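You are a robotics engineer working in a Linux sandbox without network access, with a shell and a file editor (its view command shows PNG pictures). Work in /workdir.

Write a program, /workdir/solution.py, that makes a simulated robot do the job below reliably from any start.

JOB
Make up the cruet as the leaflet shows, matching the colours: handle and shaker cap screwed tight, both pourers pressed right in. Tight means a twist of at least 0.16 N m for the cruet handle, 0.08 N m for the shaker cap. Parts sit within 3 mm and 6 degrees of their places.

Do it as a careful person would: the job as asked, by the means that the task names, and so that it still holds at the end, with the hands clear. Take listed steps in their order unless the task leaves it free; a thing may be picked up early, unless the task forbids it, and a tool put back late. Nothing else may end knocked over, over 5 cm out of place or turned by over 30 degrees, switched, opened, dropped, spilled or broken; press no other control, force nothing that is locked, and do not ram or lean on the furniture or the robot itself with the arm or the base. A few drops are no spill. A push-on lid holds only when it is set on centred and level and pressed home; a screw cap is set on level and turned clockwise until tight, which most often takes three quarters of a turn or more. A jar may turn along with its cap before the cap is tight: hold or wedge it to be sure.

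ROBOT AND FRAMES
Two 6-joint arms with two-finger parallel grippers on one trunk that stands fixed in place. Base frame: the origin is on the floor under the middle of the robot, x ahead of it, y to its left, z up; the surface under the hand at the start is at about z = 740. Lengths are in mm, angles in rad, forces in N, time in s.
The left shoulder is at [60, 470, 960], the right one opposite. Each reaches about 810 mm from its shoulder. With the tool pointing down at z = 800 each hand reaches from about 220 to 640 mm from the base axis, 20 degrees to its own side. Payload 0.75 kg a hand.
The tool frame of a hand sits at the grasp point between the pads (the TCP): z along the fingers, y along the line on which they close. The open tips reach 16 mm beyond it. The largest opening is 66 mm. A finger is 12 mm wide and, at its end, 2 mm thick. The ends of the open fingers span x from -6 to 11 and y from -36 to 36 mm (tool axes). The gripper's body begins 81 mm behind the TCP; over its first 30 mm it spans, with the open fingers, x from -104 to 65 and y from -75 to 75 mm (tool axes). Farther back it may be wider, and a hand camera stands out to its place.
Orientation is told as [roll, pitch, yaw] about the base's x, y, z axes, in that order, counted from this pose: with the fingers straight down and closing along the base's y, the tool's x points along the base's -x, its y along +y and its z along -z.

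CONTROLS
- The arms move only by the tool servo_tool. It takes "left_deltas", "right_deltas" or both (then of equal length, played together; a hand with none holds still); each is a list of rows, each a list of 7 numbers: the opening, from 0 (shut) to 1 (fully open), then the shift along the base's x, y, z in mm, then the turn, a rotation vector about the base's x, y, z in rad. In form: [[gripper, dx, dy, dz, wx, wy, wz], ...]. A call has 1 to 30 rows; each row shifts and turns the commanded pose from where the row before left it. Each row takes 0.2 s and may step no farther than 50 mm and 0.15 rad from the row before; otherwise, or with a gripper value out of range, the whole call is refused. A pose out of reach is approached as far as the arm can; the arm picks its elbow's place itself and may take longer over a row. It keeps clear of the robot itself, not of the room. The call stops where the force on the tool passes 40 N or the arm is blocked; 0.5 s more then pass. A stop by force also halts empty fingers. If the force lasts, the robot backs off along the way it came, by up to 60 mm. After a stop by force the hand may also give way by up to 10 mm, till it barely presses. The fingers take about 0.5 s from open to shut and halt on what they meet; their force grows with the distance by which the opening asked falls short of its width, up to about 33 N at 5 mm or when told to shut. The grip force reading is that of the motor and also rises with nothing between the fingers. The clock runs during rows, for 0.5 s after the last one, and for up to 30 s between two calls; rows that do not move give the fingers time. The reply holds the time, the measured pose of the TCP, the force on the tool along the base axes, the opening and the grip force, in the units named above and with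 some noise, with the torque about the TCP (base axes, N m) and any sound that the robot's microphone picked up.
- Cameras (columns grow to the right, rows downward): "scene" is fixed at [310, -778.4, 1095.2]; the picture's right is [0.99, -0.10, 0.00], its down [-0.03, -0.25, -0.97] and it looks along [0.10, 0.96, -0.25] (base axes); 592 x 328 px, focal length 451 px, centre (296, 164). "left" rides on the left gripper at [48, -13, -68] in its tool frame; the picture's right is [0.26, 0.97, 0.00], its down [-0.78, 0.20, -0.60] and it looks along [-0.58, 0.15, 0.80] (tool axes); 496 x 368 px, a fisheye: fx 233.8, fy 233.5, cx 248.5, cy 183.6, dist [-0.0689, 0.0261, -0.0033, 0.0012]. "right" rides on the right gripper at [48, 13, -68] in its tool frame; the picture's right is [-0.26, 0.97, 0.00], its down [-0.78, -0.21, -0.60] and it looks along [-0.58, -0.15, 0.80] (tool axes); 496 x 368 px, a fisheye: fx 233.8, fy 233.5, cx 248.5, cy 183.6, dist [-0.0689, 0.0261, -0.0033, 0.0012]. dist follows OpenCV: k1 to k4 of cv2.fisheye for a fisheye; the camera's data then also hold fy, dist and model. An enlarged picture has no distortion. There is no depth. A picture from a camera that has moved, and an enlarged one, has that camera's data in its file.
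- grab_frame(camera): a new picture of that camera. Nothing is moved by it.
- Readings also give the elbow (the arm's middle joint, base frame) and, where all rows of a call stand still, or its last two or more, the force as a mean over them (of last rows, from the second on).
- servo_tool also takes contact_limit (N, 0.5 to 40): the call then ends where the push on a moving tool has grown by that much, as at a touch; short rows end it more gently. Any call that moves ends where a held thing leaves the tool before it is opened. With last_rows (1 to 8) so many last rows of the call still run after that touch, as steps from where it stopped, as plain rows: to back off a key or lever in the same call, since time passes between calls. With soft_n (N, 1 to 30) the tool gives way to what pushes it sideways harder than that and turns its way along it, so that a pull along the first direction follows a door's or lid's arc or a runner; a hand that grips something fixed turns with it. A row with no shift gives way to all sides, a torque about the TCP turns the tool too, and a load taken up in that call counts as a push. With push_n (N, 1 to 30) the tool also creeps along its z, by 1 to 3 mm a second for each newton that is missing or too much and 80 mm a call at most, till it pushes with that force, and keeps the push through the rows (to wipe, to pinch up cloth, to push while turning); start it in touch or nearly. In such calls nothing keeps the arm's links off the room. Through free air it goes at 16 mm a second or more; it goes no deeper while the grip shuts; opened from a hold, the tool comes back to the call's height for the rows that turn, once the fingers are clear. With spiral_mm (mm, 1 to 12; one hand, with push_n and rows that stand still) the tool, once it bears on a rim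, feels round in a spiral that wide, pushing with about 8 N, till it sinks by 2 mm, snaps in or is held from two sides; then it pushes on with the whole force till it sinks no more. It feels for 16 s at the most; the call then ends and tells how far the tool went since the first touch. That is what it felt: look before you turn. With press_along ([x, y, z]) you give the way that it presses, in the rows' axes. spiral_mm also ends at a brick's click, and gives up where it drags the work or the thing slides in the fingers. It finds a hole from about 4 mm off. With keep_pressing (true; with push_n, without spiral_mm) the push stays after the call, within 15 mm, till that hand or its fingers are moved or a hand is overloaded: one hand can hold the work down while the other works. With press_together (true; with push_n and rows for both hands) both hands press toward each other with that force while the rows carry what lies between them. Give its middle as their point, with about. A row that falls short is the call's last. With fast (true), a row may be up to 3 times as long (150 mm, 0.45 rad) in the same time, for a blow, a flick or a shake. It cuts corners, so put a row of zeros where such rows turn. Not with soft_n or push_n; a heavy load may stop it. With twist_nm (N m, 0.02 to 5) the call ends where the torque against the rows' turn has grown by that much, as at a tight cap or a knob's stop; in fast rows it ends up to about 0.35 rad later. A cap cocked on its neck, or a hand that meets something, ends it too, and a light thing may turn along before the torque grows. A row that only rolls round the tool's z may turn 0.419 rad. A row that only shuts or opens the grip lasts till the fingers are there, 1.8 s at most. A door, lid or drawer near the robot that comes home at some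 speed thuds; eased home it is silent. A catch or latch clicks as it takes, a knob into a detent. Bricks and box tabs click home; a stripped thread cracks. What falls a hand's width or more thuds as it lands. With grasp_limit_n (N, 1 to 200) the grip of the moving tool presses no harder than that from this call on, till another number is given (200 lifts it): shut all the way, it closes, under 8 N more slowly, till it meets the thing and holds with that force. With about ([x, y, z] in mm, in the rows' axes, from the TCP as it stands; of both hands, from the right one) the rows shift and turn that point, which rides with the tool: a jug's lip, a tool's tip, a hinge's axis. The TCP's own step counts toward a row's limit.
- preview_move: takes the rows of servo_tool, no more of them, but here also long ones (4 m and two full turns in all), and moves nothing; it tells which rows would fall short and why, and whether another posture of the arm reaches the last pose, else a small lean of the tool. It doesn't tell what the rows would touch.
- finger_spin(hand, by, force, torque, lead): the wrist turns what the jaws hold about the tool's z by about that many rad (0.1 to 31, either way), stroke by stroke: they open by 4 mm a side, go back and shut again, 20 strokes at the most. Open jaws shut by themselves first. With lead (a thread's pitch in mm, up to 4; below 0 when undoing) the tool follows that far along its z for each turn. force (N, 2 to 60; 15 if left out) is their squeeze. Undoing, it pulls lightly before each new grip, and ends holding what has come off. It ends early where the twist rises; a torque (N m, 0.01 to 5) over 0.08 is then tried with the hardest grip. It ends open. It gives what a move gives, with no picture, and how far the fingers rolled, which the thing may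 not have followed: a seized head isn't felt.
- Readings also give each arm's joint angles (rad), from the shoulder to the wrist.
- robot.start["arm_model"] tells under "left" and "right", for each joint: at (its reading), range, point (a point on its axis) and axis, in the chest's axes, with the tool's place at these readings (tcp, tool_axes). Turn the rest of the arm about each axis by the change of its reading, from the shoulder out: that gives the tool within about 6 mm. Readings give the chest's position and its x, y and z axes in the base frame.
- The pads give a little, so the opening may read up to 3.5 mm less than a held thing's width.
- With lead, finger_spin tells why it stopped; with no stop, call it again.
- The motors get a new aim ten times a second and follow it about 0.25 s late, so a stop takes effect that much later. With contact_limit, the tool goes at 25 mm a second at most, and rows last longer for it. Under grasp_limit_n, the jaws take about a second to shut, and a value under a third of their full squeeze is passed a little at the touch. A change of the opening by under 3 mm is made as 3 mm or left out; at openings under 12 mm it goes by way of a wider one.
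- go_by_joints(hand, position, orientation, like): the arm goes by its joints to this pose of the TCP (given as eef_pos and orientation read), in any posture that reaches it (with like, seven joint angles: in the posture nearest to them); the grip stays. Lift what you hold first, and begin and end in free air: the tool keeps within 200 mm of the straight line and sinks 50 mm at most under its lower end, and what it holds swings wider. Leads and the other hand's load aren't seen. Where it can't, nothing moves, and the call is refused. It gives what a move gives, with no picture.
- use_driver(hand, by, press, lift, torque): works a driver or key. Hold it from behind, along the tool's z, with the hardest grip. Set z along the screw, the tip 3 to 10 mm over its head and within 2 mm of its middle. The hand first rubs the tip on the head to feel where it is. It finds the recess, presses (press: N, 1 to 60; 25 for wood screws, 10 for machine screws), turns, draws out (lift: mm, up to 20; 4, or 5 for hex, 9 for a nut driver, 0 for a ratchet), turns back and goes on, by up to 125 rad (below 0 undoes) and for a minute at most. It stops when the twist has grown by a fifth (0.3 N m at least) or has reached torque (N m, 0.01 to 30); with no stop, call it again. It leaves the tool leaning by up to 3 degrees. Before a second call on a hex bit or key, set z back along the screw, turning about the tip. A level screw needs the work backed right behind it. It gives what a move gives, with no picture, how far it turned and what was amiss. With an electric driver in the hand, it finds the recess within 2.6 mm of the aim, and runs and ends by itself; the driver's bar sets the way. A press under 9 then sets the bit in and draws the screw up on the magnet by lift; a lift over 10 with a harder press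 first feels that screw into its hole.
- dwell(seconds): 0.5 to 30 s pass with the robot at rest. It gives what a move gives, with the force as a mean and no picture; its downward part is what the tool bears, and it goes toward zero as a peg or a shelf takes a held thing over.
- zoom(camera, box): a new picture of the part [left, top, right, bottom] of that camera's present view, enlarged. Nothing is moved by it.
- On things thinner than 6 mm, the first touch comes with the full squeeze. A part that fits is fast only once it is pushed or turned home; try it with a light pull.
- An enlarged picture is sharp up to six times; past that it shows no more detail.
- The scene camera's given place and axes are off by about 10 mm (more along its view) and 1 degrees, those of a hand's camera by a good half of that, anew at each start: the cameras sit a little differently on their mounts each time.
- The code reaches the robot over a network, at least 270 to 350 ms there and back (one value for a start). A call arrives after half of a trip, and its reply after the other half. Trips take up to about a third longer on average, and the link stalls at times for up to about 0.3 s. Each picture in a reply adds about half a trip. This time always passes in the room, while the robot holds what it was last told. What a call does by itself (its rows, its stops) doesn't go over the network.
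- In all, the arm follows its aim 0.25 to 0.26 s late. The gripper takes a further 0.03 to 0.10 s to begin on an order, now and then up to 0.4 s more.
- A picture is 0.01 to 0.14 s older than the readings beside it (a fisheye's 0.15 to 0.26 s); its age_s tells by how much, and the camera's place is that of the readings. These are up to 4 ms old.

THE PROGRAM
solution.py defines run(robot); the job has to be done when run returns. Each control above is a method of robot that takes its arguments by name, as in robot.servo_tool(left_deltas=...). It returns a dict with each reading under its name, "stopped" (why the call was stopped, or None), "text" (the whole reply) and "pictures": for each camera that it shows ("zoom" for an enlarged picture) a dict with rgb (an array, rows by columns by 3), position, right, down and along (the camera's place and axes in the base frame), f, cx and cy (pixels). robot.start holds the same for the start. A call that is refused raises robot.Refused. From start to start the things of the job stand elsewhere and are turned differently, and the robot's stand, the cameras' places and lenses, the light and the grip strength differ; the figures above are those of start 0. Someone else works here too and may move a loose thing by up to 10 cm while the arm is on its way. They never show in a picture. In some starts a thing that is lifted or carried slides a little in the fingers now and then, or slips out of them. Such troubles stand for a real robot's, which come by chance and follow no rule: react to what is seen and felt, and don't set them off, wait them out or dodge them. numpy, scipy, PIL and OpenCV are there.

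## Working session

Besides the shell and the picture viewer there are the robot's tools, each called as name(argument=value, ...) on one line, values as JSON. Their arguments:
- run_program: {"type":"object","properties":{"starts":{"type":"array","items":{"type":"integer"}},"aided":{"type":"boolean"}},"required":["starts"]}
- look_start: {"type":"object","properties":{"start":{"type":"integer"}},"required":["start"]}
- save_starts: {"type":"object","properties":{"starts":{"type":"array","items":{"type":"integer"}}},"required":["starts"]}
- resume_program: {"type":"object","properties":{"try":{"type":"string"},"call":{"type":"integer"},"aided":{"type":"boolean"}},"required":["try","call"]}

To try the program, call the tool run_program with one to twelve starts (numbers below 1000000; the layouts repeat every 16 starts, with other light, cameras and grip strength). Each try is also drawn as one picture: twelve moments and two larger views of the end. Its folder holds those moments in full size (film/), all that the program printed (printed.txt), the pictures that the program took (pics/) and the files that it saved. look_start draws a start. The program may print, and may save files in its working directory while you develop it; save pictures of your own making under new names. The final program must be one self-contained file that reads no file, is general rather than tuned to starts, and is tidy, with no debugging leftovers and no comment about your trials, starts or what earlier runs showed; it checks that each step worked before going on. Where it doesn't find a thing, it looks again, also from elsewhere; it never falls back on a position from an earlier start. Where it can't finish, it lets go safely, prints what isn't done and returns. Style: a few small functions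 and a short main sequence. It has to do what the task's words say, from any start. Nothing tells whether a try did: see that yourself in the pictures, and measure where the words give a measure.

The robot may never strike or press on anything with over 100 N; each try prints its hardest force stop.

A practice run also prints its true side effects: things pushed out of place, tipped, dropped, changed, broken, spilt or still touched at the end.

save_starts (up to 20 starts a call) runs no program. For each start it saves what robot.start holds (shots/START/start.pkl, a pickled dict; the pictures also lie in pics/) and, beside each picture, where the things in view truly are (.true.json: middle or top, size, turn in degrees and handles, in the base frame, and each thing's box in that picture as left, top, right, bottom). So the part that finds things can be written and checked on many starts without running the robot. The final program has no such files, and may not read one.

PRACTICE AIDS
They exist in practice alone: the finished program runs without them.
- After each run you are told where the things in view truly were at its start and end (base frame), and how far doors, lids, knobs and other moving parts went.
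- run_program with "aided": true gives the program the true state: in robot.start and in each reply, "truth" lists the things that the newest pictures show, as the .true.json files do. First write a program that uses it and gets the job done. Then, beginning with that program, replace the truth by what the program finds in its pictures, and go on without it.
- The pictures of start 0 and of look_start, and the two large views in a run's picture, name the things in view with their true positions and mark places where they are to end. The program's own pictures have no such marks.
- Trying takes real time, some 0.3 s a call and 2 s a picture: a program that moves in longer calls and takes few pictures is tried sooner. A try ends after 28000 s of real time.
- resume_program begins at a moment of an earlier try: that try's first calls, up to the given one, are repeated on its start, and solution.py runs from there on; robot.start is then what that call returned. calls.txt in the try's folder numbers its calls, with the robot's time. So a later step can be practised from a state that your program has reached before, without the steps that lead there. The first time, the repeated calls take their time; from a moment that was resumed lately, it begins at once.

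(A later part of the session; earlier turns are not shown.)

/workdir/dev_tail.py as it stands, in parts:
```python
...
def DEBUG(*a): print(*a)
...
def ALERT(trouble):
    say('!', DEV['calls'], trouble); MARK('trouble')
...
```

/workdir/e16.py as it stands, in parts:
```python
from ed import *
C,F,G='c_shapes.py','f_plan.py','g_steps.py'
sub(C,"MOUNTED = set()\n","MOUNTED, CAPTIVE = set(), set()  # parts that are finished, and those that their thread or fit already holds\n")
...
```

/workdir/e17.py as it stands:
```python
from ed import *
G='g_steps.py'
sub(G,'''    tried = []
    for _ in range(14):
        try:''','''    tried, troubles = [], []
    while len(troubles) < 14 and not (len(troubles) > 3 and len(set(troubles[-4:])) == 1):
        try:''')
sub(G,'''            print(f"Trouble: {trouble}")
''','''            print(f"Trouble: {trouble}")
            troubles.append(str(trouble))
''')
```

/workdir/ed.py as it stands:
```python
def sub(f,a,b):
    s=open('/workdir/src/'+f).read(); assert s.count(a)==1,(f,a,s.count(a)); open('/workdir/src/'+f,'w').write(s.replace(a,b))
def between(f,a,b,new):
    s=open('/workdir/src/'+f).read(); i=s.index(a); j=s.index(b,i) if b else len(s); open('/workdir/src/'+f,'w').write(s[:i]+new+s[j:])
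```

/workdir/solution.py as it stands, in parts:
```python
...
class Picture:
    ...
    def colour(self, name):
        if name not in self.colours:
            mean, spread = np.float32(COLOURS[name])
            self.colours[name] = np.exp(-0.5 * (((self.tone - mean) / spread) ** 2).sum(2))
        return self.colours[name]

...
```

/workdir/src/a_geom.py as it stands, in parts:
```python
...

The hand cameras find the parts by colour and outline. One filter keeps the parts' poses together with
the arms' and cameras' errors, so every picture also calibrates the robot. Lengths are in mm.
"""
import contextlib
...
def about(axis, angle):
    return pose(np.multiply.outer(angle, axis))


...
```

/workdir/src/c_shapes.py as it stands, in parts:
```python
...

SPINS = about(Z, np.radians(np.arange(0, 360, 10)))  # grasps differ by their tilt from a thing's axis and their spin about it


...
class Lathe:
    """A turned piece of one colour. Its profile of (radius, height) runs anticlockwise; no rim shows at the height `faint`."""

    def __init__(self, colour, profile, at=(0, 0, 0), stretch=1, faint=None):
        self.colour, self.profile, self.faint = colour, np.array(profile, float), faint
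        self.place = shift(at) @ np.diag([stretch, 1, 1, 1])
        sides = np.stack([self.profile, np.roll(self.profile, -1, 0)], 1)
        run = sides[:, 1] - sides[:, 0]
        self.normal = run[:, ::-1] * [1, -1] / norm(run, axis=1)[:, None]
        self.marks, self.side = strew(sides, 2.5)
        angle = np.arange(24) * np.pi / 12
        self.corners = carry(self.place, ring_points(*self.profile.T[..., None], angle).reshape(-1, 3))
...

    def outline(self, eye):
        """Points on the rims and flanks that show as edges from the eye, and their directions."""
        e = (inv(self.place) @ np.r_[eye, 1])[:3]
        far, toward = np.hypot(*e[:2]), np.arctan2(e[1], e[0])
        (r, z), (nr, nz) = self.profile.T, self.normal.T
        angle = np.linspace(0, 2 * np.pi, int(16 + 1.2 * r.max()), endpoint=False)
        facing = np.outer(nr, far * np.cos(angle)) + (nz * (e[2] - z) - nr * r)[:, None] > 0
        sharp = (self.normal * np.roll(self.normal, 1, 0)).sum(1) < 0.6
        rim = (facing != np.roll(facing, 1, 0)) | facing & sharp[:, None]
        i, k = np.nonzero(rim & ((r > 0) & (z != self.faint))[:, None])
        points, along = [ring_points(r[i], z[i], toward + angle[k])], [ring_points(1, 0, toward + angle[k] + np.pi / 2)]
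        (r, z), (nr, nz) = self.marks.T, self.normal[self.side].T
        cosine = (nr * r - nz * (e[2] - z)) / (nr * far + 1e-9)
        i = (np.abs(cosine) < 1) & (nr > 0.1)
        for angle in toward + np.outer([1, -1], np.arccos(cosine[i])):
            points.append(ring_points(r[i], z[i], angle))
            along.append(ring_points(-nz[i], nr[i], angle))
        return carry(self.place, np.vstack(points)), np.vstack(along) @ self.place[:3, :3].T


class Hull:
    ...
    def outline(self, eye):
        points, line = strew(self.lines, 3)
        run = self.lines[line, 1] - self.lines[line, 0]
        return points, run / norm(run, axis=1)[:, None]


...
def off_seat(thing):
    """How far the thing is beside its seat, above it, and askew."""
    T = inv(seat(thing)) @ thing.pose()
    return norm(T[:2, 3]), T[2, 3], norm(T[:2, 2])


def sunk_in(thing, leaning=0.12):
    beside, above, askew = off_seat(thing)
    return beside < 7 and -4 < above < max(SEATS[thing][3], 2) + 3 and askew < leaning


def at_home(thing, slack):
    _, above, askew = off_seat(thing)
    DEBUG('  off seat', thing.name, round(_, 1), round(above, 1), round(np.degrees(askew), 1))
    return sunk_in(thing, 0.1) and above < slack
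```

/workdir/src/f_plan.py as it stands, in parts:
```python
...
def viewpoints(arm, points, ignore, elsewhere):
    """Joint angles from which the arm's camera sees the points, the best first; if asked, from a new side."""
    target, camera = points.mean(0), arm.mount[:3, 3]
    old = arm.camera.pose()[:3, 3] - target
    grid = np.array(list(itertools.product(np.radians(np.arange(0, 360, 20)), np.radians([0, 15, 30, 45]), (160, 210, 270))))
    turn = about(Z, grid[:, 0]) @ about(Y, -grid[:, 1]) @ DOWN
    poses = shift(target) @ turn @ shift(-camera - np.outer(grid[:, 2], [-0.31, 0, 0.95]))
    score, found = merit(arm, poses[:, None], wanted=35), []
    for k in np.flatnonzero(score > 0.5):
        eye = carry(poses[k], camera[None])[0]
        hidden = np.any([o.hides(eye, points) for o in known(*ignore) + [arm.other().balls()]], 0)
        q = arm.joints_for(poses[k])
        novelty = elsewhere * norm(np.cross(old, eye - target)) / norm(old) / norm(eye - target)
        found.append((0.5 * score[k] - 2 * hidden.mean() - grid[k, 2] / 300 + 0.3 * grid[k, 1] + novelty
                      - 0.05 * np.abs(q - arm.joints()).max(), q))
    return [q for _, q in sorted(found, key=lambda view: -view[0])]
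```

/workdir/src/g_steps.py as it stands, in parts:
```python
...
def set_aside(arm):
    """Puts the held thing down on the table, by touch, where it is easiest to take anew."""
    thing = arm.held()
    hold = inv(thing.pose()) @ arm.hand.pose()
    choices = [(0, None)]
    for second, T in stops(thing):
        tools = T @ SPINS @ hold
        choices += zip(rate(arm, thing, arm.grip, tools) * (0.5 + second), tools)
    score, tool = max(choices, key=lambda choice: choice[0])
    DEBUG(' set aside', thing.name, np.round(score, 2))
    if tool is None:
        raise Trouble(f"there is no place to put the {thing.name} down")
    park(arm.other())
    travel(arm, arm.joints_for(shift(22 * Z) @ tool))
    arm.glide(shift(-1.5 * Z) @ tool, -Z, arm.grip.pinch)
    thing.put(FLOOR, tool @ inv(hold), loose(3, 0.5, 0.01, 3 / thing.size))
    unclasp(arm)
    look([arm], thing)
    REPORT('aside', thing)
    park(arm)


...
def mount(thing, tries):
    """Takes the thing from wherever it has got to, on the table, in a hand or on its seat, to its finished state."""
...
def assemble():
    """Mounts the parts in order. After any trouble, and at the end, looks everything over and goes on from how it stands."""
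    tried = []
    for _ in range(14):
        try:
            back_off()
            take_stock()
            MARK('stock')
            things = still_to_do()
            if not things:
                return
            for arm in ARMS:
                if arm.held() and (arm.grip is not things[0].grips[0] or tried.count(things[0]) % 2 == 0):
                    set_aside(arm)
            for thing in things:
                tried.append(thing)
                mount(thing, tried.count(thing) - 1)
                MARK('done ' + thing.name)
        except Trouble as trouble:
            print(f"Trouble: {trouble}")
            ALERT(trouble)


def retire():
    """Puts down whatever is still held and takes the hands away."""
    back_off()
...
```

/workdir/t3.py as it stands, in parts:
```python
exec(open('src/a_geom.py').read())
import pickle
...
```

```bash
cd /workdir; python3 e17.py; cat > e18.py <<'E'
from ed import *
A,C,F,G='a_geom.py','c_shapes.py','f_plan.py','g_steps.py'
sub(C,"SPINS = about(Z, np.radians(np.arange(0, 360, 10)))  # grasps differ by their tilt from a thing's axis and their spin about it",
"# grasps differ by their tilt from a thing's axis and their spin about it\nSPINS = about(Z, np.radians(np.arange(0, 360, 10)))")
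sub(C,'''"""A turned piece of one colour. Its profile of (radius, height) runs anticlockwise; no rim shows at the height `faint`."""''',
'''"""A turned piece of one colour.

    Its profile of (radius, height) runs anticlockwise; no rim shows at the height `faint`."""''')
sub(C,'''    def outline(self, eye):
        points, line = strew''','''    def outline(self, _eye):
        points, line = strew''')
between(C,"def at_home(","\x00",'') if False else None
sub(C,'''    _, above, askew = off_seat(thing)
    DEBUG('  off seat', thing.name, round(_, 1), round(above, 1), round(np.degrees(askew), 1))
    return sunk_in(thing, 0.1) and above < slack''','''    DEBUG('  off seat', thing.name, *(np.array(off_seat(thing)) * [1, 1, 57.3]).round(1))
    return sunk_in(thing, 0.1) and off_seat(thing)[1] < slack''')
sub(F,"    grid = np.array(list(itertools.product(np.radians(np.arange(0, 360, 20)), np.radians([0, 15, 30, 45]), (160, 210, 270))))\n",
"    headings, tilts, distances = np.radians(np.arange(0, 360, 20)), np.radians([0, 15, 30, 45]), (160, 210, 270)\n    grid = np.array(list(itertools.product(headings, tilts, distances)))\n")
sub(G,'''    score, tool = max(choices, key=lambda choice: choice[0])
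    DEBUG(' set aside', thing.name, np.round(score, 2))
''','''    _, tool = max(choices, key=lambda choice: choice[0])
    DEBUG(' set aside', thing.name, np.round(_, 2))
''')
sub(G,'''    """Mounts the parts in order. After any trouble, and at the end, looks everything over and goes on from how it stands."""''',
'''    """Mounts the parts in order.

    After any trouble, and at the end, looks everything over and goes on from how it stands.
    Gives up when the same trouble keeps coming back."""''')
sub(G,"    while len(troubles) < 14 and not (len(troubles) > 3 and len(set(troubles[-4:])) == 1):\n","    for _ in range(14):\n")
sub(G,'''            troubles.append(str(trouble))
            ALERT(trouble)
''','''            ALERT(trouble)
            troubles.append(str(trouble))
            if troubles[-4:].count(troubles[-1]) == 4:
                return
''')
sub(A,'''The hand cameras find the parts by colour and outline. One filter keeps the parts' poses together with
the arms' and cameras' errors, so every picture also calibrates the robot. Lengths are in mm.''',
'''The hand cameras find the parts by colour and outline. One filter keeps the parts' poses together with
the arms' and cameras' errors, so every picture also calibrates the robot. The job itself is at the end
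of the file: run, assemble, mount. Lengths are in mm.''')
E
python3 e18.py; python3 final.py; python3 lint.py; sed -n '/^def pick/,$p' solution.py
```

```text
1609 lines
big place 36
unused _eye in outline
big fit 36
unused attr bias
unused attr edges
unused attr align
def pick(arm, thing, grip, tool):
    """Grips the thing, which centres it between the fingers, and lifts it. If it then hangs badly, it goes back down."""
    def waist():
        return carry(thing.pose(), grip.waist[None])[0]

    clasp(arm, thing, grip, tool)
    thing.attach(arm.hand, np.array([0.7, 2, 0.7, 0.02, 0.02, 0.02]))
    T, start = arm.hand.pose(), waist()
    H = T[:3, 1] @ twists(shift(-start))[:3] @ (thing.sway() - arm.hand.sway())
    BELIEF.learn(H[None], [T[:3, 1] @ (T[:3, 3] - start)], [0.4])
    if arm.line(shift((40 if thing in FITTINGS else 24) * Z) @ arm.hand.pose()):
        raise Trouble(f"can't lift the {thing.name}")
    if BLOCK.distance(start - np.outer(np.arange(0, 160, 10), Z)).min() < 15:
        unsettle(BLOCK, 3)
    try:
        look([arm], thing)
        if thing not in FITTINGS and (arm.pinch() - waist())[2] > 8:
            raise Trouble(f"the {thing.name} has slid in the fingers")
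    except Trouble:
        T, thing.parent = shift(start - waist()) @ arm.hand.pose(), None
        arm.glide(T, -Z, grip.pinch)
        raise


def set_aside(arm):
    """Puts the held thing down on the table, by touch, where it is easiest to take anew."""
    thing = arm.held()
    hold = inv(thing.pose()) @ arm.hand.pose()
    choices = [(0, None)]
    for second, T in stops(thing):
        tools = T @ SPINS @ hold
        choices += zip(rate(arm, thing, arm.grip, tools) * (0.5 + second), tools)
    _, tool = max(choices, key=lambda choice: choice[0])
    if tool is None:
        raise Trouble(f"there is no place to put the {thing.name} down")
    park(arm.other())
    travel(arm, arm.joints_for(shift(22 * Z) @ tool))
    arm.glide(shift(-1.5 * Z) @ tool, -Z, arm.grip.pinch)
    thing.put(FLOOR, tool @ inv(hold), loose(3, 0.5, 0.01, 3 / thing.size))
    unclasp(arm)
    look([arm], thing)
    park(arm)


def hover(arm):
    """Brings the held thing over its seat, turned about its axis as suits the arm; returns that turn."""
    thing = arm.held()
    tools = seat(thing) @ SPINS @ inv(thing.pose()) @ arm.hand.pose()
    scores = rate(arm, thing, arm.grip, tools)
    if scores.max() <= 0:
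        raise Trouble(f"the {thing.name} can't be seated as it is held")
    best = np.argmax(np.where(scores > 0, steady(scores) - 0.25 * effort(arm.joints(), arm.joints_for(tools)), -np.inf))
    travel(arm, arm.joints_for(shift((SEATS[thing][2] + 21) * Z) @ tools[best]))
    return SPINS[best]


def place(arm):
    """Lowers the held thing into its seat and lets go when it has sunk in.

    Where it sticks part way, it gets a second push; after a miss, it is aimed a little the other way."""
    def over(height):
        return shift(height * Z + nudge) @ seat(thing) @ spin @ inv(thing.pose()) @ arm.hand.pose()

    thing, spin, nudge, pushed_on = arm.held(), hover(arm), np.zeros(3), False
    base, _, depth, proud = SEATS[thing]
    for attempt in range(6):
        watched = watch(arm.other(), shift(depth * Z) @ seat(thing), [thing, base], elsewhere=attempt > 0)
        arms = [arm.other(), arm] if watched else [arm]
        look(arms, base, thing)
        if off_seat(thing)[1] > depth and off_seat(thing)[2] > 0.2:
            park(arm.other())
            spin = hover(arm)
            continue
        if off_seat(thing)[1] > depth - 2:
            arm.line(over(depth + 20))
            arm.line(over(depth + 12))
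            look(arms, base, thing)
        foot = (inv(arm.hand.pose()) @ thing.pose())[:3, 3]
        if arm.glide(over(depth + 1), -Z, foot) < 1:
            arm.glide(over(0), -Z, foot)
        look(arms, base, thing)
        if sunk_in(thing, leaning=0.2):
            thing.put(base, shift(np.clip(off_seat(thing)[1], 0, proud) * Z) @ seat(thing), loose(1, 1, 0.01))
            unclasp(arm)
            look(arms, thing)
            return
        miss = (thing.pose() - seat(thing))[:3, 3]
        pushed_on = miss[2] < depth - 3 and not pushed_on
        if not pushed_on:
            nudge = (RANDOM.normal(0, 0.15 + 0.15 * attempt, 3) - 0.45 * miss).clip(-1.3, 1.3) * [1, 1, 0]
            arm.relax()
            arm.line(shift(12 * Z) @ arm.hand.pose())
    raise Trouble(f"the {thing.name} doesn't go down")


def drag(thing, arm, grip, tool, way):
    """Draws the thing along the table with some of its weight taken off, and sees where it has got to."""
    approach(arm, thing, grip, tool)
    arm.jaws(0)
    lift = (7 if thing in MOUNTED else 2) * Z
    for move in (lift, way, -lift):
        arm.line(shift(move) @ arm.hand.pose(), step=5)
    unclasp(arm)
    take_stock()


def fetch(thing):
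    """Picks the thing up so that it can be seated, if need be after bringing it somewhere handier."""
    for enough in (1.8, 1.5, 0.1, 0.1):
        for arm in ARMS:
            park(arm)
        plan = choose_pick(thing, enough)
        if not plan:
            drag(*(choose_shift(thing) if HANDLE in MOUNTED and access(thing) < 0.2 else choose_drag(thing)))
            continue
        arm, grip, tool, by_a_stop = plan
        pick(arm, thing, grip, tool)
        if not by_a_stop:
            return
        set_aside(arm)
    raise Trouble(f"found no good hold on the {thing.name}")


def twist(arm, angle, push, home, pace=0.1, **limits):
    """Turns the gripped thing clockwise while pressing it down; tells why that was stopped.

    The push keeps what it sits on from turning along; a nudge toward its home keeps the stand from wandering."""
    arm.follow(arm.joints()[None], push=push)
    nudge = np.clip(0.4 * (home - STAND.centre()), -6, 6) * [1, 1, 0]
    share = np.linspace(0, 1, int(angle / pace) + 2)[1:, None]
    path = pose(-angle * share * Z, arm.pinch() + share * nudge) @ shift(-arm.pinch()) @ arm.hand.pose()
    return arm.follow(arm.joints_for(path), push=push, **limits)


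def screw_handle(handle):
    """Turns the handle stroke by stroke until a new stroke meets the torque at once, then winds it a little more.

    Toward the end of the thread, the push is firmer so that the stand bears the torque."""
    home, turned, push = STAND.centre(), 0, 10
    for _ in range(26):
        arm, tool, angle = choose_stroke(handle)
        clasp(arm, handle, handle.grips[0], tool)
        before, turned = arm.hand.pose(), turned + angle
        push = 14 if turned > 23 else push
        stopped = twist(arm, angle, push, home, twist_nm=0.2)
        CAPTIVE.add(handle)
        tight = push == 14 and "torque" in str(stopped) and norm(difference(before, arm.hand.pose())[3:]) < 0.35
        if tight:
            twist(arm, 0.25, push, STAND.centre(), pace=0.04)
        unclasp(arm)
        if tight:
            return arm
        push = 14 if stopped else push
    raise Trouble("the handle doesn't get tight")


def screw_cap(cap):
    """Runs the cap well past the end of its thread under a light push, then winds it on under ever firmer ones.

    The shaker bears about 0.011 N m for each newton of push; the push is raised until the fingers slide."""
    home, turned, push = STAND.centre(), 0, 7
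    for _ in range(30):
        arm, tool, angle = choose_stroke(cap)
        clasp(arm, cap, cap.grips[0], tool)
        before = arm.pinch()
        if turned > 10.5:
            push, angle = push + 2, min(angle, 0.9)
        if not twist(arm, angle, push, home):
            turned += angle
            CAPTIVE.add(cap)
        slid = (before - arm.pinch())[2]
        unclasp(arm)
        if push > 16 or push > 12 and slid > 3:
            return arm
    raise Trouble("the shaker cap doesn't get tight")


def press(pourer):
    """Pushes the pourer straight down, harder and harder, till it has snapped in, and once more with a fresh grip."""
    snaps = []
    while len(snaps) < 3 and not any(snaps[:-1]):
        arm, tool, _ = choose_stroke(pourer)
        clasp(arm, pourer, pourer.grips[0], tool)
        snaps.append(False)
        for push in range(12, 41, 4):
            stopped = arm.follow(arm.joints()[None], push=push)
            snaps[-1] |= "snap" in arm.reply["text"]
            slid = (arm.pinch() - seat(pourer)[:3, 3] - arm.grip.waist)[2] < -5
            if stopped or slid or norm(arm.told("contact_force")) > (21 if any(snaps) else 30):
                break
        unclasp(arm)
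        pourer.put(pourer.parent, shift((0.5 if any(snaps) else 3) * Z) @ seat(pourer), loose(0.5, 2, 0.01))
        if any(snaps):
            CAPTIVE.add(pourer)
    return arm


# ---------------------------------------------------------------- the job

FASTEN = {HANDLE: screw_handle, CAP: screw_cap, GREEN_POURER: press, RED_POURER: press}


def still_to_do():
    return [thing for thing in SEATS if thing not in MOUNTED or not thing.parent or not sunk_in(thing)]


def mount(thing, tries):
    """Takes the thing from wherever it has got to, on the table, in a hand or on its seat, to its finished state."""
    MOUNTED.discard(thing)
    if not in_hand() and not sunk_in(thing):
        CAPTIVE.discard(thing)
        fetch(thing)
    for arm in ARMS:
        if arm.held():
            place(arm)
    if thing in FASTEN:
        arm = FASTEN[thing](thing)
        watch(arm, thing.pose(), [thing, thing.parent])
        look([arm], thing)
    if not at_home(thing, 0.45 * SEATS[thing][3] if thing in FASTEN and tries < 2 else 2.7):
        raise Trouble(f"the {thing.name} isn't right home")
    thing.put(SEATS[thing][0], seat(thing), loose(0.7, 0.7, 0.008))
    MOUNTED.add(thing)


def back_off():
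    """Takes both hands away from whatever they may be touching."""
    for arm in ARMS:
        with contextlib.suppress(Trouble):
            if arm.held():
                arm.relax()
                arm.line(shift(30 * Z) @ arm.hand.pose())
            elif arm.opening == 0:
                unclasp(arm)


def assemble():
    """Mounts the parts in order.

    After any trouble, and at the end, looks everything over and goes on from how it stands.
    Gives up when the same trouble keeps coming back."""
    tried, troubles = [], []
    for _ in range(14):
        try:
            back_off()
            take_stock()
            things = still_to_do()
            if not things:
                return
            for arm in ARMS:
                if arm.held() and (arm.grip is not things[0].grips[0] or tried.count(things[0]) % 2 == 0):
                    set_aside(arm)
            for thing in things:
                tried.append(thing)
                mount(thing, tried.count(thing) - 1)
        except Trouble as trouble:
            print(f"Trouble: {trouble}")
            troubles.append(str(trouble))
            if troubles[-4:].count(troubles[-1]) == 4:
                return


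def retire():
    """Puts down whatever is still held and takes the hands away."""
    back_off()
    for arm in ARMS:
        with contextlib.suppress(Trouble):
            if arm.held():
                set_aside(arm)
        with contextlib.suppress(Trouble):
            park(arm)


def run(robot):
    ARMS[:] = [Arm(robot, "left", 1), Arm(robot, "right", -1)]
    assemble()
    retire()
    undone = still_to_do()
    print("Not done: " + ", ".join(thing.name for thing in undone) if undone else "The cruet is made up.")
```

```bash
cd /workdir; cp solution.py final_v1.py
```

```text
(no output)
```

run_program(starts=[128,129,130,131,132,134,136,137,139,140,141,143])

```text
start 128: the program ran to its end; ended at 1982 s after 1042 calls; force stops 0; side effects: none; picture: runs/048_start128/film.png
truly, at the start (base frame, mm): cruet stand middle [460.0, 23.0, 756.0], turned -89.0 degrees; oil bottle middle [465.0, 197.0, 793.0], turned 21.0 degrees; vinegar bottle middle [369.0, -204.0, 793.0], turned -140.0 degrees; salt shaker middle [398.0, 200.0, 767.0], turned -84.0 degrees; pepper pot middle [473.0, -201.0, 769.0], turned -108.0 degrees; cruet handle middle [593.0, 25.0, 826.0], turned 90.0 degrees; green pourer middle [607.0, 204.0, 751.0], turned 176.0 degrees; red pourer middle [607.0, -108.0, 751.0], turned 88.0 degrees; shaker cap middle [340.0, 141.0, 747.0], turned 75.0 degrees; burner bar middle [583.0, -258.0, 775.0], turned -90.0 degrees; burner bar middle [583.0, -292.0, 775.0], turned -90.0 degrees; burner bar middle [583.0, -326.0, 775.0], turned -90.0 degrees; slotted block middle [583.0, -292.0, 751.0], turned -90.0 degrees; thumb nut middle [698.0, -275.0, 747.0], turned 90.0 degrees; cruet parts block middle [593.0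, 25.0, 751.0], turned -90.0 degrees; thumb nut middle [698.0, -335.0, 747.0], turned 90.0 degrees
truly, at the end (base frame, mm): cruet stand middle [448.0, 40.0, 756.0], turned -83.0 degrees; oil bottle middle [441.0, 99.0, 807.0], turned 12.0 degrees; vinegar bottle middle [456.0, -17.0, 807.0], turned 118.0 degrees; salt shaker middle [399.0, 35.0, 781.0], turned -56.0 degrees; pepper pot middle [498.0, 47.0, 783.0], turned -87.0 degrees; cruet handle middle [448.0, 40.0, 839.0], turned 59.0 degrees; green pourer middle [441.0, 99.0, 876.0], turned 55.0 degrees; red pourer middle [456.0, -17.0, 876.0], turned -91.0 degrees; shaker cap middle [399.0, 35.0, 808.0], turned -107.0 degrees; burner bar middle [583.0, -326.0, 775.0], turned -90.0 degrees; burner bar middle [583.0, -292.0, 775.0], turned -90.0 degrees; burner bar middle [583.0, -258.0, 775.0], turned -90.0 degrees
The cruet is made up.

start 129: the program ran to its end; ended at 1774 s after 941 calls; force stops 0; side effects: none; picture: runs/048_start129/film.png
truly, at the start (base frame, mm): cruet stand middle [351.0, 85.0, 756.0], turned -97.0 degrees; oil bottle middle [481.0, 235.0, 793.0], turned 90.0 degrees; vinegar bottle middle [412.0, -128.0, 793.0], turned -18.0 degrees; salt shaker middle [402.0, 271.0, 767.0], turned -80.0 degrees; pepper pot middle [539.0, -120.0, 769.0], turned 74.0 degrees; cruet handle middle [543.0, 75.0, 826.0], turned 90.0 degrees; green pourer middle [565.0, 216.0, 751.0], turned -118.0 degrees; red pourer middle [485.0, 76.0, 751.0], turned 164.0 degrees; shaker cap middle [277.0, 248.0, 747.0], turned 85.0 degrees; cruet parts block middle [543.0, 75.0, 751.0], turned -90.0 degrees; burner bar middle [533.0, -208.0, 775.0], turned -90.0 degrees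; burner bar middle [533.0, -242.0, 775.0], turned -90.0 degrees; burner bar middle [533.0, -276.0, 775.0], turned -90.0 degrees
truly, at the end (base frame, mm): cruet stand middle [348.0, 90.0, 756.0], turned -93.0 degrees; oil bottle middle [352.0, 147.0, 807.0], turned 77.0 degrees; vinegar bottle middle [344.0, 31.0, 807.0], turned -22.0 degrees; salt shaker middle [297.0, 93.0, 781.0], turned -31.0 degrees; pepper pot middle [398.0, 86.0, 783.0], turned -179.0 degrees; cruet handle middle [348.0, 90.0, 839.0], turned -18.0 degrees; green pourer middle [352.0, 147.0, 876.0], turned 46.0 degrees; red pourer middle [344.0, 31.0, 876.0], turned -173.0 degrees; shaker cap middle [297.0, 93.0, 808.0], turned 91.0 degrees; burner bar middle [533.0, -276.0, 775.0], turned -90.0 degrees; burner bar middle [533.0, -242.0, 775.0], turned -90.0 degrees; burner frame middle [555.0, -450.0, 794.0], turned -90.0 degrees; burner bar middle [533.0, -208.0, 775.0], turned -90.0 degrees; slotted block middle [533.0, -242.0, 751.0], turned -90.0 degrees
The cruet is made up.

start 130: the program ran to its end; ended at 1889 s after 992 calls; force stops 0; side effects: none; picture: runs/048_start130/film.png
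truly, at the start (base frame, mm): cruet stand middle [373.0, 19.0, 756.0], turned -99.0 degrees; oil bottle middle [460.0, 195.0, 793.0], turned 83.0 degrees; vinegar bottle middle [307.0, -189.0, 793.0], turned 62.0 degrees; salt shaker middle [372.0, 241.0, 767.0], turned -154.0 degrees; pepper pot middle [382.0, -170.0, 769.0], turned 7.0 degrees; cruet handle middle [558.0, 65.0, 826.0], turned 74.0 degrees; green pourer middle [579.0, 179.0, 751.0], turned -9.0 degrees; red pourer middle [498.0, -165.0, 751.0], turned -101.0 degrees; shaker cap middle [250.0, 173.0, 747.0], turned 80.0 degrees; cruet parts block middle [558.0, 65.0, 751.0], turned -106.0 degrees; burner bar middle [533.0, -258.0, 775.0], turned -90.0 degrees; burner bar middle [533.0, -292.0, 775.0], turned -90.0 degrees; burner bar middle [533.0, -326.0, 775.0], turned -90.0 degrees; slotted block middle [533.0, -292.0, 751.0], turned -90.0 degrees; cruet leaflet middle [732.0, -14.0, 873.0], turned -92.0 degrees; thumb nut middle [648.0, -275.0, 747.0], turned 90.0 degrees
truly, at the end (base frame, mm): cruet stand middle [369.0, 24.0, 756.0], turned -97.0 degrees; oil bottle middle [375.0, 82.0, 807.0], turned 63.0 degrees; vinegar bottle middle [361.0, -34.0, 807.0], turned 74.0 degrees; salt shaker middle [319.0, 30.0, 781.0], turned 121.0 degrees; pepper pot middle [419.0, 18.0, 783.0], turned -9.0 degrees; cruet handle middle [369.0, 24.0, 839.0], turned 2.0 degrees; green pourer middle [375.0, 82.0, 876.0], turned 34.0 degrees; red pourer middle [361.0, -34.0, 876.0], turned -178.0 degrees; shaker cap middle [319.0, 30.0, 808.0], turned 8.0 degrees; burner bar middle [533.0, -326.0, 775.0], turned -90.0 degrees; burner bar middle [533.0, -292.0, 775.0], turned -90.0 degrees; burner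 bar middle [533.0, -258.0, 775.0], turned -90.0 degrees; slotted block middle [533.0, -292.0, 751.0], turned -90.0 degrees; burner frame middle [555.0, -500.0, 794.0], turned -90.0 degrees
The cruet is made up.

start 131: the program ran to its end; ended at 2115 s after 1101 calls; force stops 1, the hardest at 40 N; side effects: none; picture: runs/048_start131/film.png
truly, at the start (base frame, mm): cruet stand middle [353.0, 10.0, 756.0], turned -84.0 degrees; oil bottle middle [408.0, 199.0, 793.0], turned 103.0 degrees; vinegar bottle middle [501.0, -148.0, 793.0], turned 77.0 degrees; salt shaker middle [329.0, 230.0, 767.0], turned 165.0 degrees; pepper pot middle [482.0, -66.0, 769.0], turned 33.0 degrees; cruet handle middle [522.0, 74.0, 826.0], turned 103.0 degrees; green pourer middle [525.0, 176.0, 751.0], turned 95.0 degrees; red pourer middle [554.0, -79.0, 751.0], turned 84.0 degrees; shaker cap middle [261.0, 159.0, 747.0], turned -176.0 degrees; cruet parts block middle [522.0, 74.0, 751.0], turned -77.0 degrees; burner bar middle [533.0, -258.0, 775.0], turned -90.0 degrees; burner bar middle [533.0, -292.0, 775.0], turned -90.0 degrees; slotted block middle [533.0, -292.0, 751.0], turned -90.0 degrees; burner bar middle [533.0, -326.0, 775.0], turned -90.0 degrees
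truly, at the end (base frame, mm): cruet stand middle [349.0, 13.0, 756.0], turned -83.0 degrees; oil bottle middle [342.0, 69.0, 807.0], turned 80.0 degrees; vinegar bottle middle [357.0, -45.0, 807.0], turned 93.0 degrees; salt shaker middle [299.0, 6.0, 781.0], turned 114.0 degrees; pepper pot middle [398.0, 19.0, 783.0], turned -7.0 degrees; cruet handle middle [349.0, 13.0, 839.0], turned 48.0 degrees; green pourer middle [342.0, 69.0, 876.0], turned 61.0 degrees; red pourer middle [357.0, -45.0, 876.0], turned -92.0 degrees; shaker cap middle [299.0, 6.0, 808.0], turned -155.0 degrees; burner bar middle [533.0, -326.0, 775.0], turned -90.0 degrees; burner bar middle [533.0, -292.0, 775.0], turned -90.0 degrees; burner bar middle [533.0, -258.0, 775.0], turned -90.0 degrees; slotted block middle [533.0, -292.0, 751.0], turned -90.0 degrees; burner frame middle [555.0, -500.0, 794.0], turned -90.0 degrees
Trouble: the pepper pot isn't where it was
Trouble: the hand met something
The cruet is made up.

start 132: the program ran to its end; ended at 1980 s after 1023 calls; force stops 0; side effects: none; picture: runs/048_start132/film.png
truly, at the start (base frame, mm): cruet stand middle [440.0, 23.0, 756.0], turned -87.0 degrees; oil bottle middle [488.0, 221.0, 793.0], turned -74.0 degrees; vinegar bottle middle [481.0, -196.0, 793.0], turned -173.0 degrees; salt shaker middle [314.0, 85.0, 767.0], turned -75.0 degrees; pepper pot middle [395.0, -189.0, 769.0], turned -67.0 degrees; cruet handle middle [542.0, 76.0, 753.0], turned -87.0 degrees; green pourer middle [613.0, 145.0, 751.0], turned -145.0 degrees; red pourer middle [622.0, -95.0, 751.0], turned -82.0 degrees; shaker cap middle [333.0, 186.0, 747.0], turned 107.0 degrees; cruet parts block middle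 [599.0, 1.0, 751.0], turned -91.0 degrees; cruet leaflet middle [792.0, 28.0, 873.0], turned -85.0 degrees
truly, at the end (base frame, mm): cruet stand middle [428.0, 44.0, 756.0], turned -88.0 degrees; oil bottle middle [425.0, 101.0, 807.0], turned -87.0 degrees; vinegar bottle middle [431.0, -15.0, 807.0], turned 128.0 degrees; salt shaker middle [378.0, 42.0, 781.0], turned -90.0 degrees; pepper pot middle [479.0, 46.0, 783.0], turned -76.0 degrees; cruet handle middle [428.0, 44.0, 839.0], turned 174.0 degrees; green pourer middle [425.0, 101.0, 876.0], turned 57.0 degrees; red pourer middle [431.0, -15.0, 876.0], turned -97.0 degrees; shaker cap middle [378.0, 42.0, 808.0], turned -133.0 degrees; burner bar middle [583.0, -326.0, 775.0], turned -90.0 degrees; burner bar middle [583.0, -292.0, 775.0], turned -90.0 degrees; burner bar middle [583.0, -258.0, 775.0], turned -90.0 degrees; slotted block middle [583.0, -292.0, 751.0], turned -90.0 degrees
The cruet is made up.

start 134: the program ran to its end; ended at 1483 s after 686 calls; force stops 0; side effects: cr vinegar pourer is still touched; picture: runs/048_start134/film.png
truly, at the start (base frame, mm): cruet stand middle [448.0, 75.0, 756.0], turned -90.0 degrees; oil bottle middle [490.0, 249.0, 793.0], turned -106.0 degrees; vinegar bottle middle [497.0, -157.0, 793.0], turned -104.0 degrees; salt shaker middle [396.0, 248.0, 767.0], turned 116.0 degrees; pepper pot middle [294.0, -75.0, 769.0], turned -142.0 degrees; cruet handle middle [593.0, 75.0, 826.0], turned 90.0 degrees; green pourer middle [615.0, 206.0, 751.0], turned -133.0 degrees; red pourer middle [559.0, 0.0, 751.0], turned 21.0 degrees; shaker cap middle [285.0, 97.0, 747.0], turned 95.0 degrees; burner bar middle [583.0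, -208.0, 775.0], turned -90.0 degrees; burner bar middle [583.0, -242.0, 775.0], turned -90.0 degrees; burner bar middle [583.0, -276.0, 775.0], turned -90.0 degrees; slotted block middle [583.0, -242.0, 751.0], turned -90.0 degrees; cruet parts block middle [593.0, 75.0, 751.0], turned -90.0 degrees
truly, at the end (base frame, mm): cruet stand middle [436.0, 79.0, 756.0], turned -90.0 degrees; oil bottle middle [434.0, 137.0, 807.0], turned -122.0 degrees; vinegar bottle middle [436.0, 21.0, 807.0], turned -5.0 degrees; salt shaker middle [396.0, 248.0, 767.0], turned 116.0 degrees; pepper pot middle [485.0, 80.0, 783.0], turned -131.0 degrees; cruet handle middle [436.0, 79.0, 839.0], turned 114.0 degrees; green pourer middle [435.0, 138.0, 876.0], turned 45.0 degrees; red pourer middle [267.0, -373.0, 1054.0], turned -85.0 degrees; shaker cap middle [285.0, 97.0, 747.0], turned 95.0 degrees; burner bar middle [583.0, -276.0, 775.0], turned -90.0 degrees
Trouble: there is no place to put the red pourer down
Trouble: there is no place to put the red pourer down
Trouble: there is no place to put the red pourer down
Trouble: there is no place to put the red pourer down
Not done: red pourer, salt shaker, shaker cap

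start 136: the program ran to its end; ended at 1945 s after 1046 calls; force stops 0; side effects: none; picture: runs/048_start136/film.png
truly, at the start (base frame, mm): cruet stand middle [457.0, 21.0, 756.0], turned -89.0 degrees; oil bottle middle [572.0, 222.0, 793.0], turned 94.0 degrees; vinegar bottle middle [511.0, -160.0, 793.0], turned 31.0 degrees; salt shaker middle [325.0, 50.0, 767.0], turned -113.0 degrees; pepper pot middle [316.0, -73.0, 769.0], turned -155.0 degrees; cruet handle middle [595.0, 27.0, 826.0], turned 91.0 degrees; green pourer middle [593.0, 87.0, 779.0], turned -89.0 degrees; red pourer middle [596.0, -33.0, 779.0], turned -89.0 degrees; shaker cap middle [343.0, 164.0, 747.0], turned 170.0 degrees; cruet parts block middle [595.0, 27.0, 751.0], turned -89.0 degrees; burner bar middle [583.0, -258.0, 775.0], turned -90.0 degrees
truly, at the end (base frame, mm): cruet stand middle [452.0, 36.0, 756.0], turned -83.0 degrees; oil bottle middle [445.0, 93.0, 807.0], turned 83.0 degrees; vinegar bottle middle [459.0, -22.0, 807.0], turned 0.0 degrees; salt shaker middle [402.0, 29.0, 781.0], turned -1.0 degrees; pepper pot middle [502.0, 41.0, 783.0], turned -127.0 degrees; cruet handle middle [452.0, 36.0, 839.0], turned 117.0 degrees; green pourer middle [445.0, 93.0, 876.0], turned -151.0 degrees; red pourer middle [459.0, -22.0, 876.0], turned -40.0 degrees; shaker cap middle [402.0, 29.0, 808.0], turned 49.0 degrees; burner bar middle [583.0, -326.0, 775.0], turned -90.0 degrees; burner bar middle [583.0, -292.0, 775.0], turned -90.0 degrees; burner bar middle [583.0, -258.0, 775.0], turned -90.0 degrees; slotted block middle [583.0, -292.0, 751.0], turned -90.0 degrees
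Trouble: the oil bottle slipped out of the fingers
The cruet is made up.

start 137: the program ran to its end; ended at 1898 s after 997 calls; force stops 0; side effects: none; picture: runs/048_start137/film.png
truly, at the start (base frame, mm): cruet stand middle [384.0, -18.0, 756.0], turned -91.0 degrees; oil bottle middle [527.0, 145.0, 793.0], turned -176.0 degrees; vinegar bottle middle [423.0, -179.0, 793.0], turned 30.0 degrees; salt shaker middle [415.0, 164.0, 767.0], turned -164.0 degrees; pepper pot middle [347.0, -271.0, 769.0], turned 121.0 degrees; cruet handle middle [554.0, -15.0, 826.0], turned 87.0 degrees; green pourer middle [496.0, 49.0, 751.0], turned -22.0 degrees; red pourer middle [508.0, -207.0, 751.0], turned 141.0 degrees; shaker cap middle [246.0, 192.0, 747.0], turned 10.0 degrees; cruet parts block middle [554.0, -15.0, 751.0], turned -93.0 degrees; burner bar middle [533.0, -308.0, 775.0], turned -90.0 degrees; burner bar middle [533.0, -342.0, 775.0], turned -90.0 degrees; burner bar middle [533.0, -376.0, 775.0], turned -90.0 degrees; slotted block middle [533.0, -342.0, 751.0], turned -90.0 degrees
truly, at the end (base frame, mm): cruet stand middle [379.0, -21.0, 756.0], turned -91.0 degrees; oil bottle middle [380.0, 36.0, 807.0], turned 151.0 degrees; vinegar bottle middle [377.0, -79.0, 807.0], turned 37.0 degrees; salt shaker middle [328.0, -20.0, 781.0], turned -147.0 degrees; pepper pot middle [429.0, -22.0, 783.0], turned 70.0 degrees; cruet handle middle [379.0, -21.0, 839.0], turned 147.0 degrees; green pourer middle [380.0, 36.0, 876.0], turned 73.0 degrees; red pourer middle [377.0, -79.0, 876.0], turned -64.0 degrees; shaker cap middle [328.0, -20.0, 808.0], turned 93.0 degrees; burner bar middle [533.0, -376.0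, 775.0], turned -90.0 degrees; burner bar middle [533.0, -342.0, 775.0], turned -90.0 degrees; burner bar middle [533.0, -308.0, 775.0], turned -90.0 degrees; slotted block middle [533.0, -342.0, 751.0], turned -90.0 degrees; burner frame middle [555.0, -550.0, 794.0], turned -90.0 degrees
The cruet is made up.

start 139: the program ran to its end; ended at 1894 s after 953 calls; force stops 0; side effects: none; picture: runs/048_start139/film.png
truly, at the start (base frame, mm): cruet stand middle [388.0, 79.0, 756.0], turned -102.0 degrees; oil bottle middle [437.0, 235.0, 793.0], turned -162.0 degrees; vinegar bottle middle [404.0, -212.0, 793.0], turned -38.0 degrees; salt shaker middle [251.0, 166.0, 767.0], turned 6.0 degrees; pepper pot middle [361.0, -71.0, 769.0], turned 76.0 degrees; cruet handle middle [563.0, 54.0, 826.0], turned 81.0 degrees; green pourer middle [572.0, 114.0, 779.0], turned -99.0 degrees; red pourer middle [548.0, -106.0, 751.0], turned 13.0 degrees; shaker cap middle [272.0, 244.0, 747.0], turned 71.0 degrees; burner bar middle [533.0, -208.0, 775.0], turned -90.0 degrees; burner bar middle [533.0, -242.0, 775.0], turned -90.0 degrees; burner bar middle [533.0, -276.0, 775.0], turned -90.0 degrees; slotted block middle [533.0, -242.0, 751.0], turned -90.0 degrees; cruet parts block middle [563.0, 54.0, 751.0], turned -99.0 degrees; thumb nut middle [648.0, -225.0, 747.0], turned 90.0 degrees; thumb nut middle [648.0, -285.0, 747.0], turned 90.0 degrees
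truly, at the end (base frame, mm): cruet stand middle [383.0, 86.0, 756.0], turned -101.0 degrees; oil bottle middle [393.0, 144.0, 807.0], turned -168.0 degrees; vinegar bottle middle [372.0, 29.0, 807.0], turned -119.0 degrees; salt shaker middle [334.0, 95.0, 781.0], turned -162.0 degrees; pepper pot middle [431.0, 77.0, 783.0], turned 53.0 degrees; cruet handle middle [383.0, 86.0, 839.0], turned 11.0 degrees; green pourer middle [393.0, 144.0, 876.0], turned 162.0 degrees; red pourer middle [372.0, 29.0, 876.0], turned -117.0 degrees; shaker cap middle [334.0, 95.0, 808.0], turned 43.0 degrees; burner bar middle [533.0, -276.0, 775.0], turned -90.0 degrees; burner bar middle [533.0, -242.0, 775.0], turned -90.0 degrees; burner frame middle [555.0, -450.0, 794.0], turned -90.0 degrees; burner bar middle [533.0, -208.0, 775.0], turned -90.0 degrees; slotted block middle [533.0, -242.0, 751.0], turned -90.0 degrees
The cruet is made up.

start 140: the program ran to its end; ended at 2535 s after 1212 calls; force stops 0; side effects: none; picture: runs/048_start140/film.png
truly, at the start (base frame, mm): cruet stand middle [367.0, 5.0, 756.0], turned 1.0 degrees; oil bottle middle [567.0, 143.0, 793.0], turned -3.0 degrees; vinegar bottle middle [416.0, -243.0, 793.0], turned 3.0 degrees; salt shaker middle [470.0, 128.0, 767.0], turned -89.0 degrees; pepper pot middle [332.0, -169.0, 769.0], turned 45.0 degrees; cruet handle middle [580.0, -60.0, 826.0], turned 77.0 degrees; green pourer middle [546.0, 70.0, 751.0], turned 68.0 degrees; red pourer middle [401.0, -129.0, 751.0], turned -144.0 degrees; shaker cap middle [261.0, 173.0, 747.0], turned 105.0 degrees; burner bar middle [533.0, -308.0, 775.0], turned -90.0 degrees; burner bar middle [533.0, -342.0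, 775.0], turned -90.0 degrees; cruet parts block middle [580.0, -60.0, 751.0], turned -103.0 degrees; burner bar middle [533.0, -376.0, 775.0], turned -90.0 degrees; slotted block middle [533.0, -342.0, 751.0], turned -90.0 degrees; cruet leaflet middle [747.0, -69.0, 873.0], turned -92.0 degrees; thumb nut middle [648.0, -325.0, 747.0], turned 90.0 degrees
truly, at the end (base frame, mm): cruet stand middle [356.0, -4.0, 756.0], turned 3.0 degrees; oil bottle middle [298.0, -7.0, 807.0], turned 16.0 degrees; vinegar bottle middle [414.0, -1.0, 807.0], turned 114.0 degrees; salt shaker middle [360.0, -53.0, 781.0], turned 20.0 degrees; pepper pot middle [354.0, 46.0, 783.0], turned 84.0 degrees; cruet handle middle [356.0, -4.0, 839.0], turned 132.0 degrees; green pourer middle [298.0, -7.0, 876.0], turned 130.0 degrees; red pourer middle [414.0, -1.0, 876.0], turned -84.0 degrees; shaker cap middle [360.0, -53.0, 808.0], turned 53.0 degrees; burner bar middle [533.0, -376.0, 775.0], turned -90.0 degrees; burner bar middle [533.0, -342.0, 775.0], turned -90.0 degrees; burner bar middle [533.0, -308.0, 775.0], turned -90.0 degrees; slotted block middle [533.0, -342.0, 751.0], turned -90.0 degrees
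Trouble: the vinegar bottle slipped out of the fingers
The cruet is made up.

start 141: the program ran to its end; ended at 1710 s after 902 calls; force stops 0; side effects: none; picture: runs/048_start141/film.png
truly, at the start (base frame, mm): cruet stand middle [366.0, 126.0, 756.0], turned -91.0 degrees; oil bottle middle [466.0, 308.0, 793.0], turned -8.0 degrees; vinegar bottle middle [527.0, -76.0, 793.0], turned 149.0 degrees; salt shaker middle [338.0, 269.0, 767.0], turned 41.0 degrees; pepper pot middle [415.0, -62.0, 769.0], turned -10.0 degrees; cruet handle middle [526.0, 115.0, 826.0], turned 88.0 degrees; green pourer middle [570.0, 269.0, 751.0], turned 31.0 degrees; red pourer middle [524.0, 55.0, 779.0], turned -92.0 degrees; shaker cap middle [245.0, 254.0, 747.0], turned 109.0 degrees; cruet parts block middle [526.0, 115.0, 751.0], turned -92.0 degrees; burner bar middle [533.0, -158.0, 775.0], turned -90.0 degrees; cruet leaflet middle [744.0, 110.0, 873.0], turned -83.0 degrees; burner bar middle [533.0, -192.0, 775.0], turned -90.0 degrees; burner bar middle [533.0, -226.0, 775.0], turned -90.0 degrees; slotted block middle [533.0, -192.0, 751.0], turned -90.0 degrees
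truly, at the end (base frame, mm): cruet stand middle [360.0, 130.0, 756.0], turned -88.0 degrees; oil bottle middle [357.0, 187.0, 807.0], turned -24.0 degrees; vinegar bottle middle [363.0, 72.0, 807.0], turned -180.0 degrees; salt shaker middle [310.0, 128.0, 781.0], turned -92.0 degrees; pepper pot middle [409.0, 131.0, 783.0], turned -65.0 degrees; cruet handle middle [360.0, 130.0, 839.0], turned -22.0 degrees; green pourer middle [357.0, 187.0, 876.0], turned 52.0 degrees; red pourer middle [363.0, 72.0, 876.0], turned -17.0 degrees; shaker cap middle [310.0, 128.0, 808.0], turned 135.0 degrees; burner frame middle [555.0, -400.0, 794.0], turned -90.0 degrees; burner bar middle [533.0, -226.0, 775.0], turned -90.0 degrees; burner bar middle [533.0, -192.0, 775.0], turned -90.0 degrees; burner bar middle [533.0, -574.0, 775.0], turned -90.0 degrees; burner bar middle [533.0, -158.0, 775.0], turned -90.0 degrees
The cruet is made up.

start 143: the program ran to its end; ended at 2011 s after 1077 calls; force stops 0; side effects: none; picture: runs/048_start143/film.png
truly, at the start (base frame, mm): cruet stand middle [442.0, 29.0, 756.0], turned -83.0 degrees; oil bottle middle [589.0, 192.0, 793.0], turned -89.0 degrees; vinegar bottle middle [524.0, -178.0, 793.0], turned 1.0 degrees; salt shaker middle [405.0, 178.0, 767.0], turned 177.0 degrees; pepper pot middle [406.0, -181.0, 769.0], turned -30.0 degrees; cruet handle middle [593.0, 22.0, 826.0], turned 96.0 degrees; green pourer middle [509.0, 185.0, 751.0], turned -84.0 degrees; red pourer middle [610.0, -74.0, 751.0], turned -105.0 degrees; shaker cap middle [291.0, 89.0, 747.0], turned 103.0 degrees; burner bar middle [583.0, -258.0, 775.0], turned -90.0 degrees; burner bar middle [583.0,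 -292.0, 775.0], turned -90.0 degrees; burner bar middle [583.0, -326.0, 775.0], turned -90.0 degrees; slotted block middle [583.0, -292.0, 751.0], turned -90.0 degrees; cruet parts block middle [593.0, 22.0, 751.0], turned -84.0 degrees; thumb nut middle [698.0, -275.0, 747.0], turned 90.0 degrees; thumb nut middle [698.0, -335.0, 747.0], turned 90.0 degrees
truly, at the end (base frame, mm): cruet stand middle [417.0, 10.0, 756.0], turned -75.0 degrees; oil bottle middle [401.0, 67.0, 807.0], turned -114.0 degrees; vinegar bottle middle [431.0, -47.0, 807.0], turned 17.0 degrees; salt shaker middle [369.0, -4.0, 781.0], turned -70.0 degrees; pepper pot middle [465.0, 24.0, 783.0], turned -54.0 degrees; cruet handle middle [417.0, 10.0, 839.0], turned 61.0 degrees; green pourer middle [401.0, 67.0, 876.0], turned 60.0 degrees; red pourer middle [431.0, -47.0, 876.0], turned -151.0 degrees; shaker cap middle [369.0, -4.0, 808.0], turned 17.0 degrees; burner bar middle [583.0, -326.0, 775.0], turned -90.0 degrees; burner bar middle [583.0, -292.0, 775.0], turned -90.0 degrees; burner bar middle [583.0, -258.0, 775.0], turned -90.0 degrees
Trouble: the red pourer isn't where it was
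The cruet is made up.
```

```bash
cd /workdir; ls; wc -l solution.py src/*; cmp solution.py final_v1.py && echo same; ls runs/048
```

```text
an1.py
an10.py
an11.py
an12.py
an13.py
an14.py
an15.py
an2.py
an3.py
an4.py
an5.py
an6.py
an7.py
an8.py
an9.py
build.py
cal.pkl
dev0.py
dev_tail.py
devlib.py
devlib_old.py
e1.py
e10.py
e11.py
e12.py
e13.py
e14.py
e15.py
e16.py
e17.py
e18.py
e2.py
e3.py
e4.py
e5.py
e6.py
e7.py
e8.py
e9.py
ed.py
final.py
final_v1.py
kin.py
lint.py
m1.py
m2.py
meas.py
mont.py
pics
runs
shots
solution.py
src
src_old1
src_old2
src_old3
src_old4
src_old5
src_old6
src_old7
src_old8
start0
t1.py
t10.py
t11.py
t12.py
t13.py
t14.py
t15.py
t16.py
t17.py
t18.py
t19.py
t2.py
t20.py
t21.py
t22.py
t23.py
t24.py
t25.py
t26.py
t27.py
t28.py
t29.py
t3.py
t30.py
t31.py
t32.py
t33.py
t34.py
t35.py
t36.py
t37.py
t38.py
t39.py
t4.py
t40.py
t41.py
t42.py
t5.py
t6.py
t7.pkl
t7.py
t8.py
t9.py
t9o.py
truth.py
v
  1608 solution.py
    96 src/a_geom.py
   106 src/b_belief.py
   258 src/c_shapes.py
   304 src/d_vision.py
   150 src/e_arm.py
   279 src/f_plan.py
   448 src/g_steps.py
     8 src/z_run.py
  3257 total
samels: cannot access 'runs/048': No such file or directory
```

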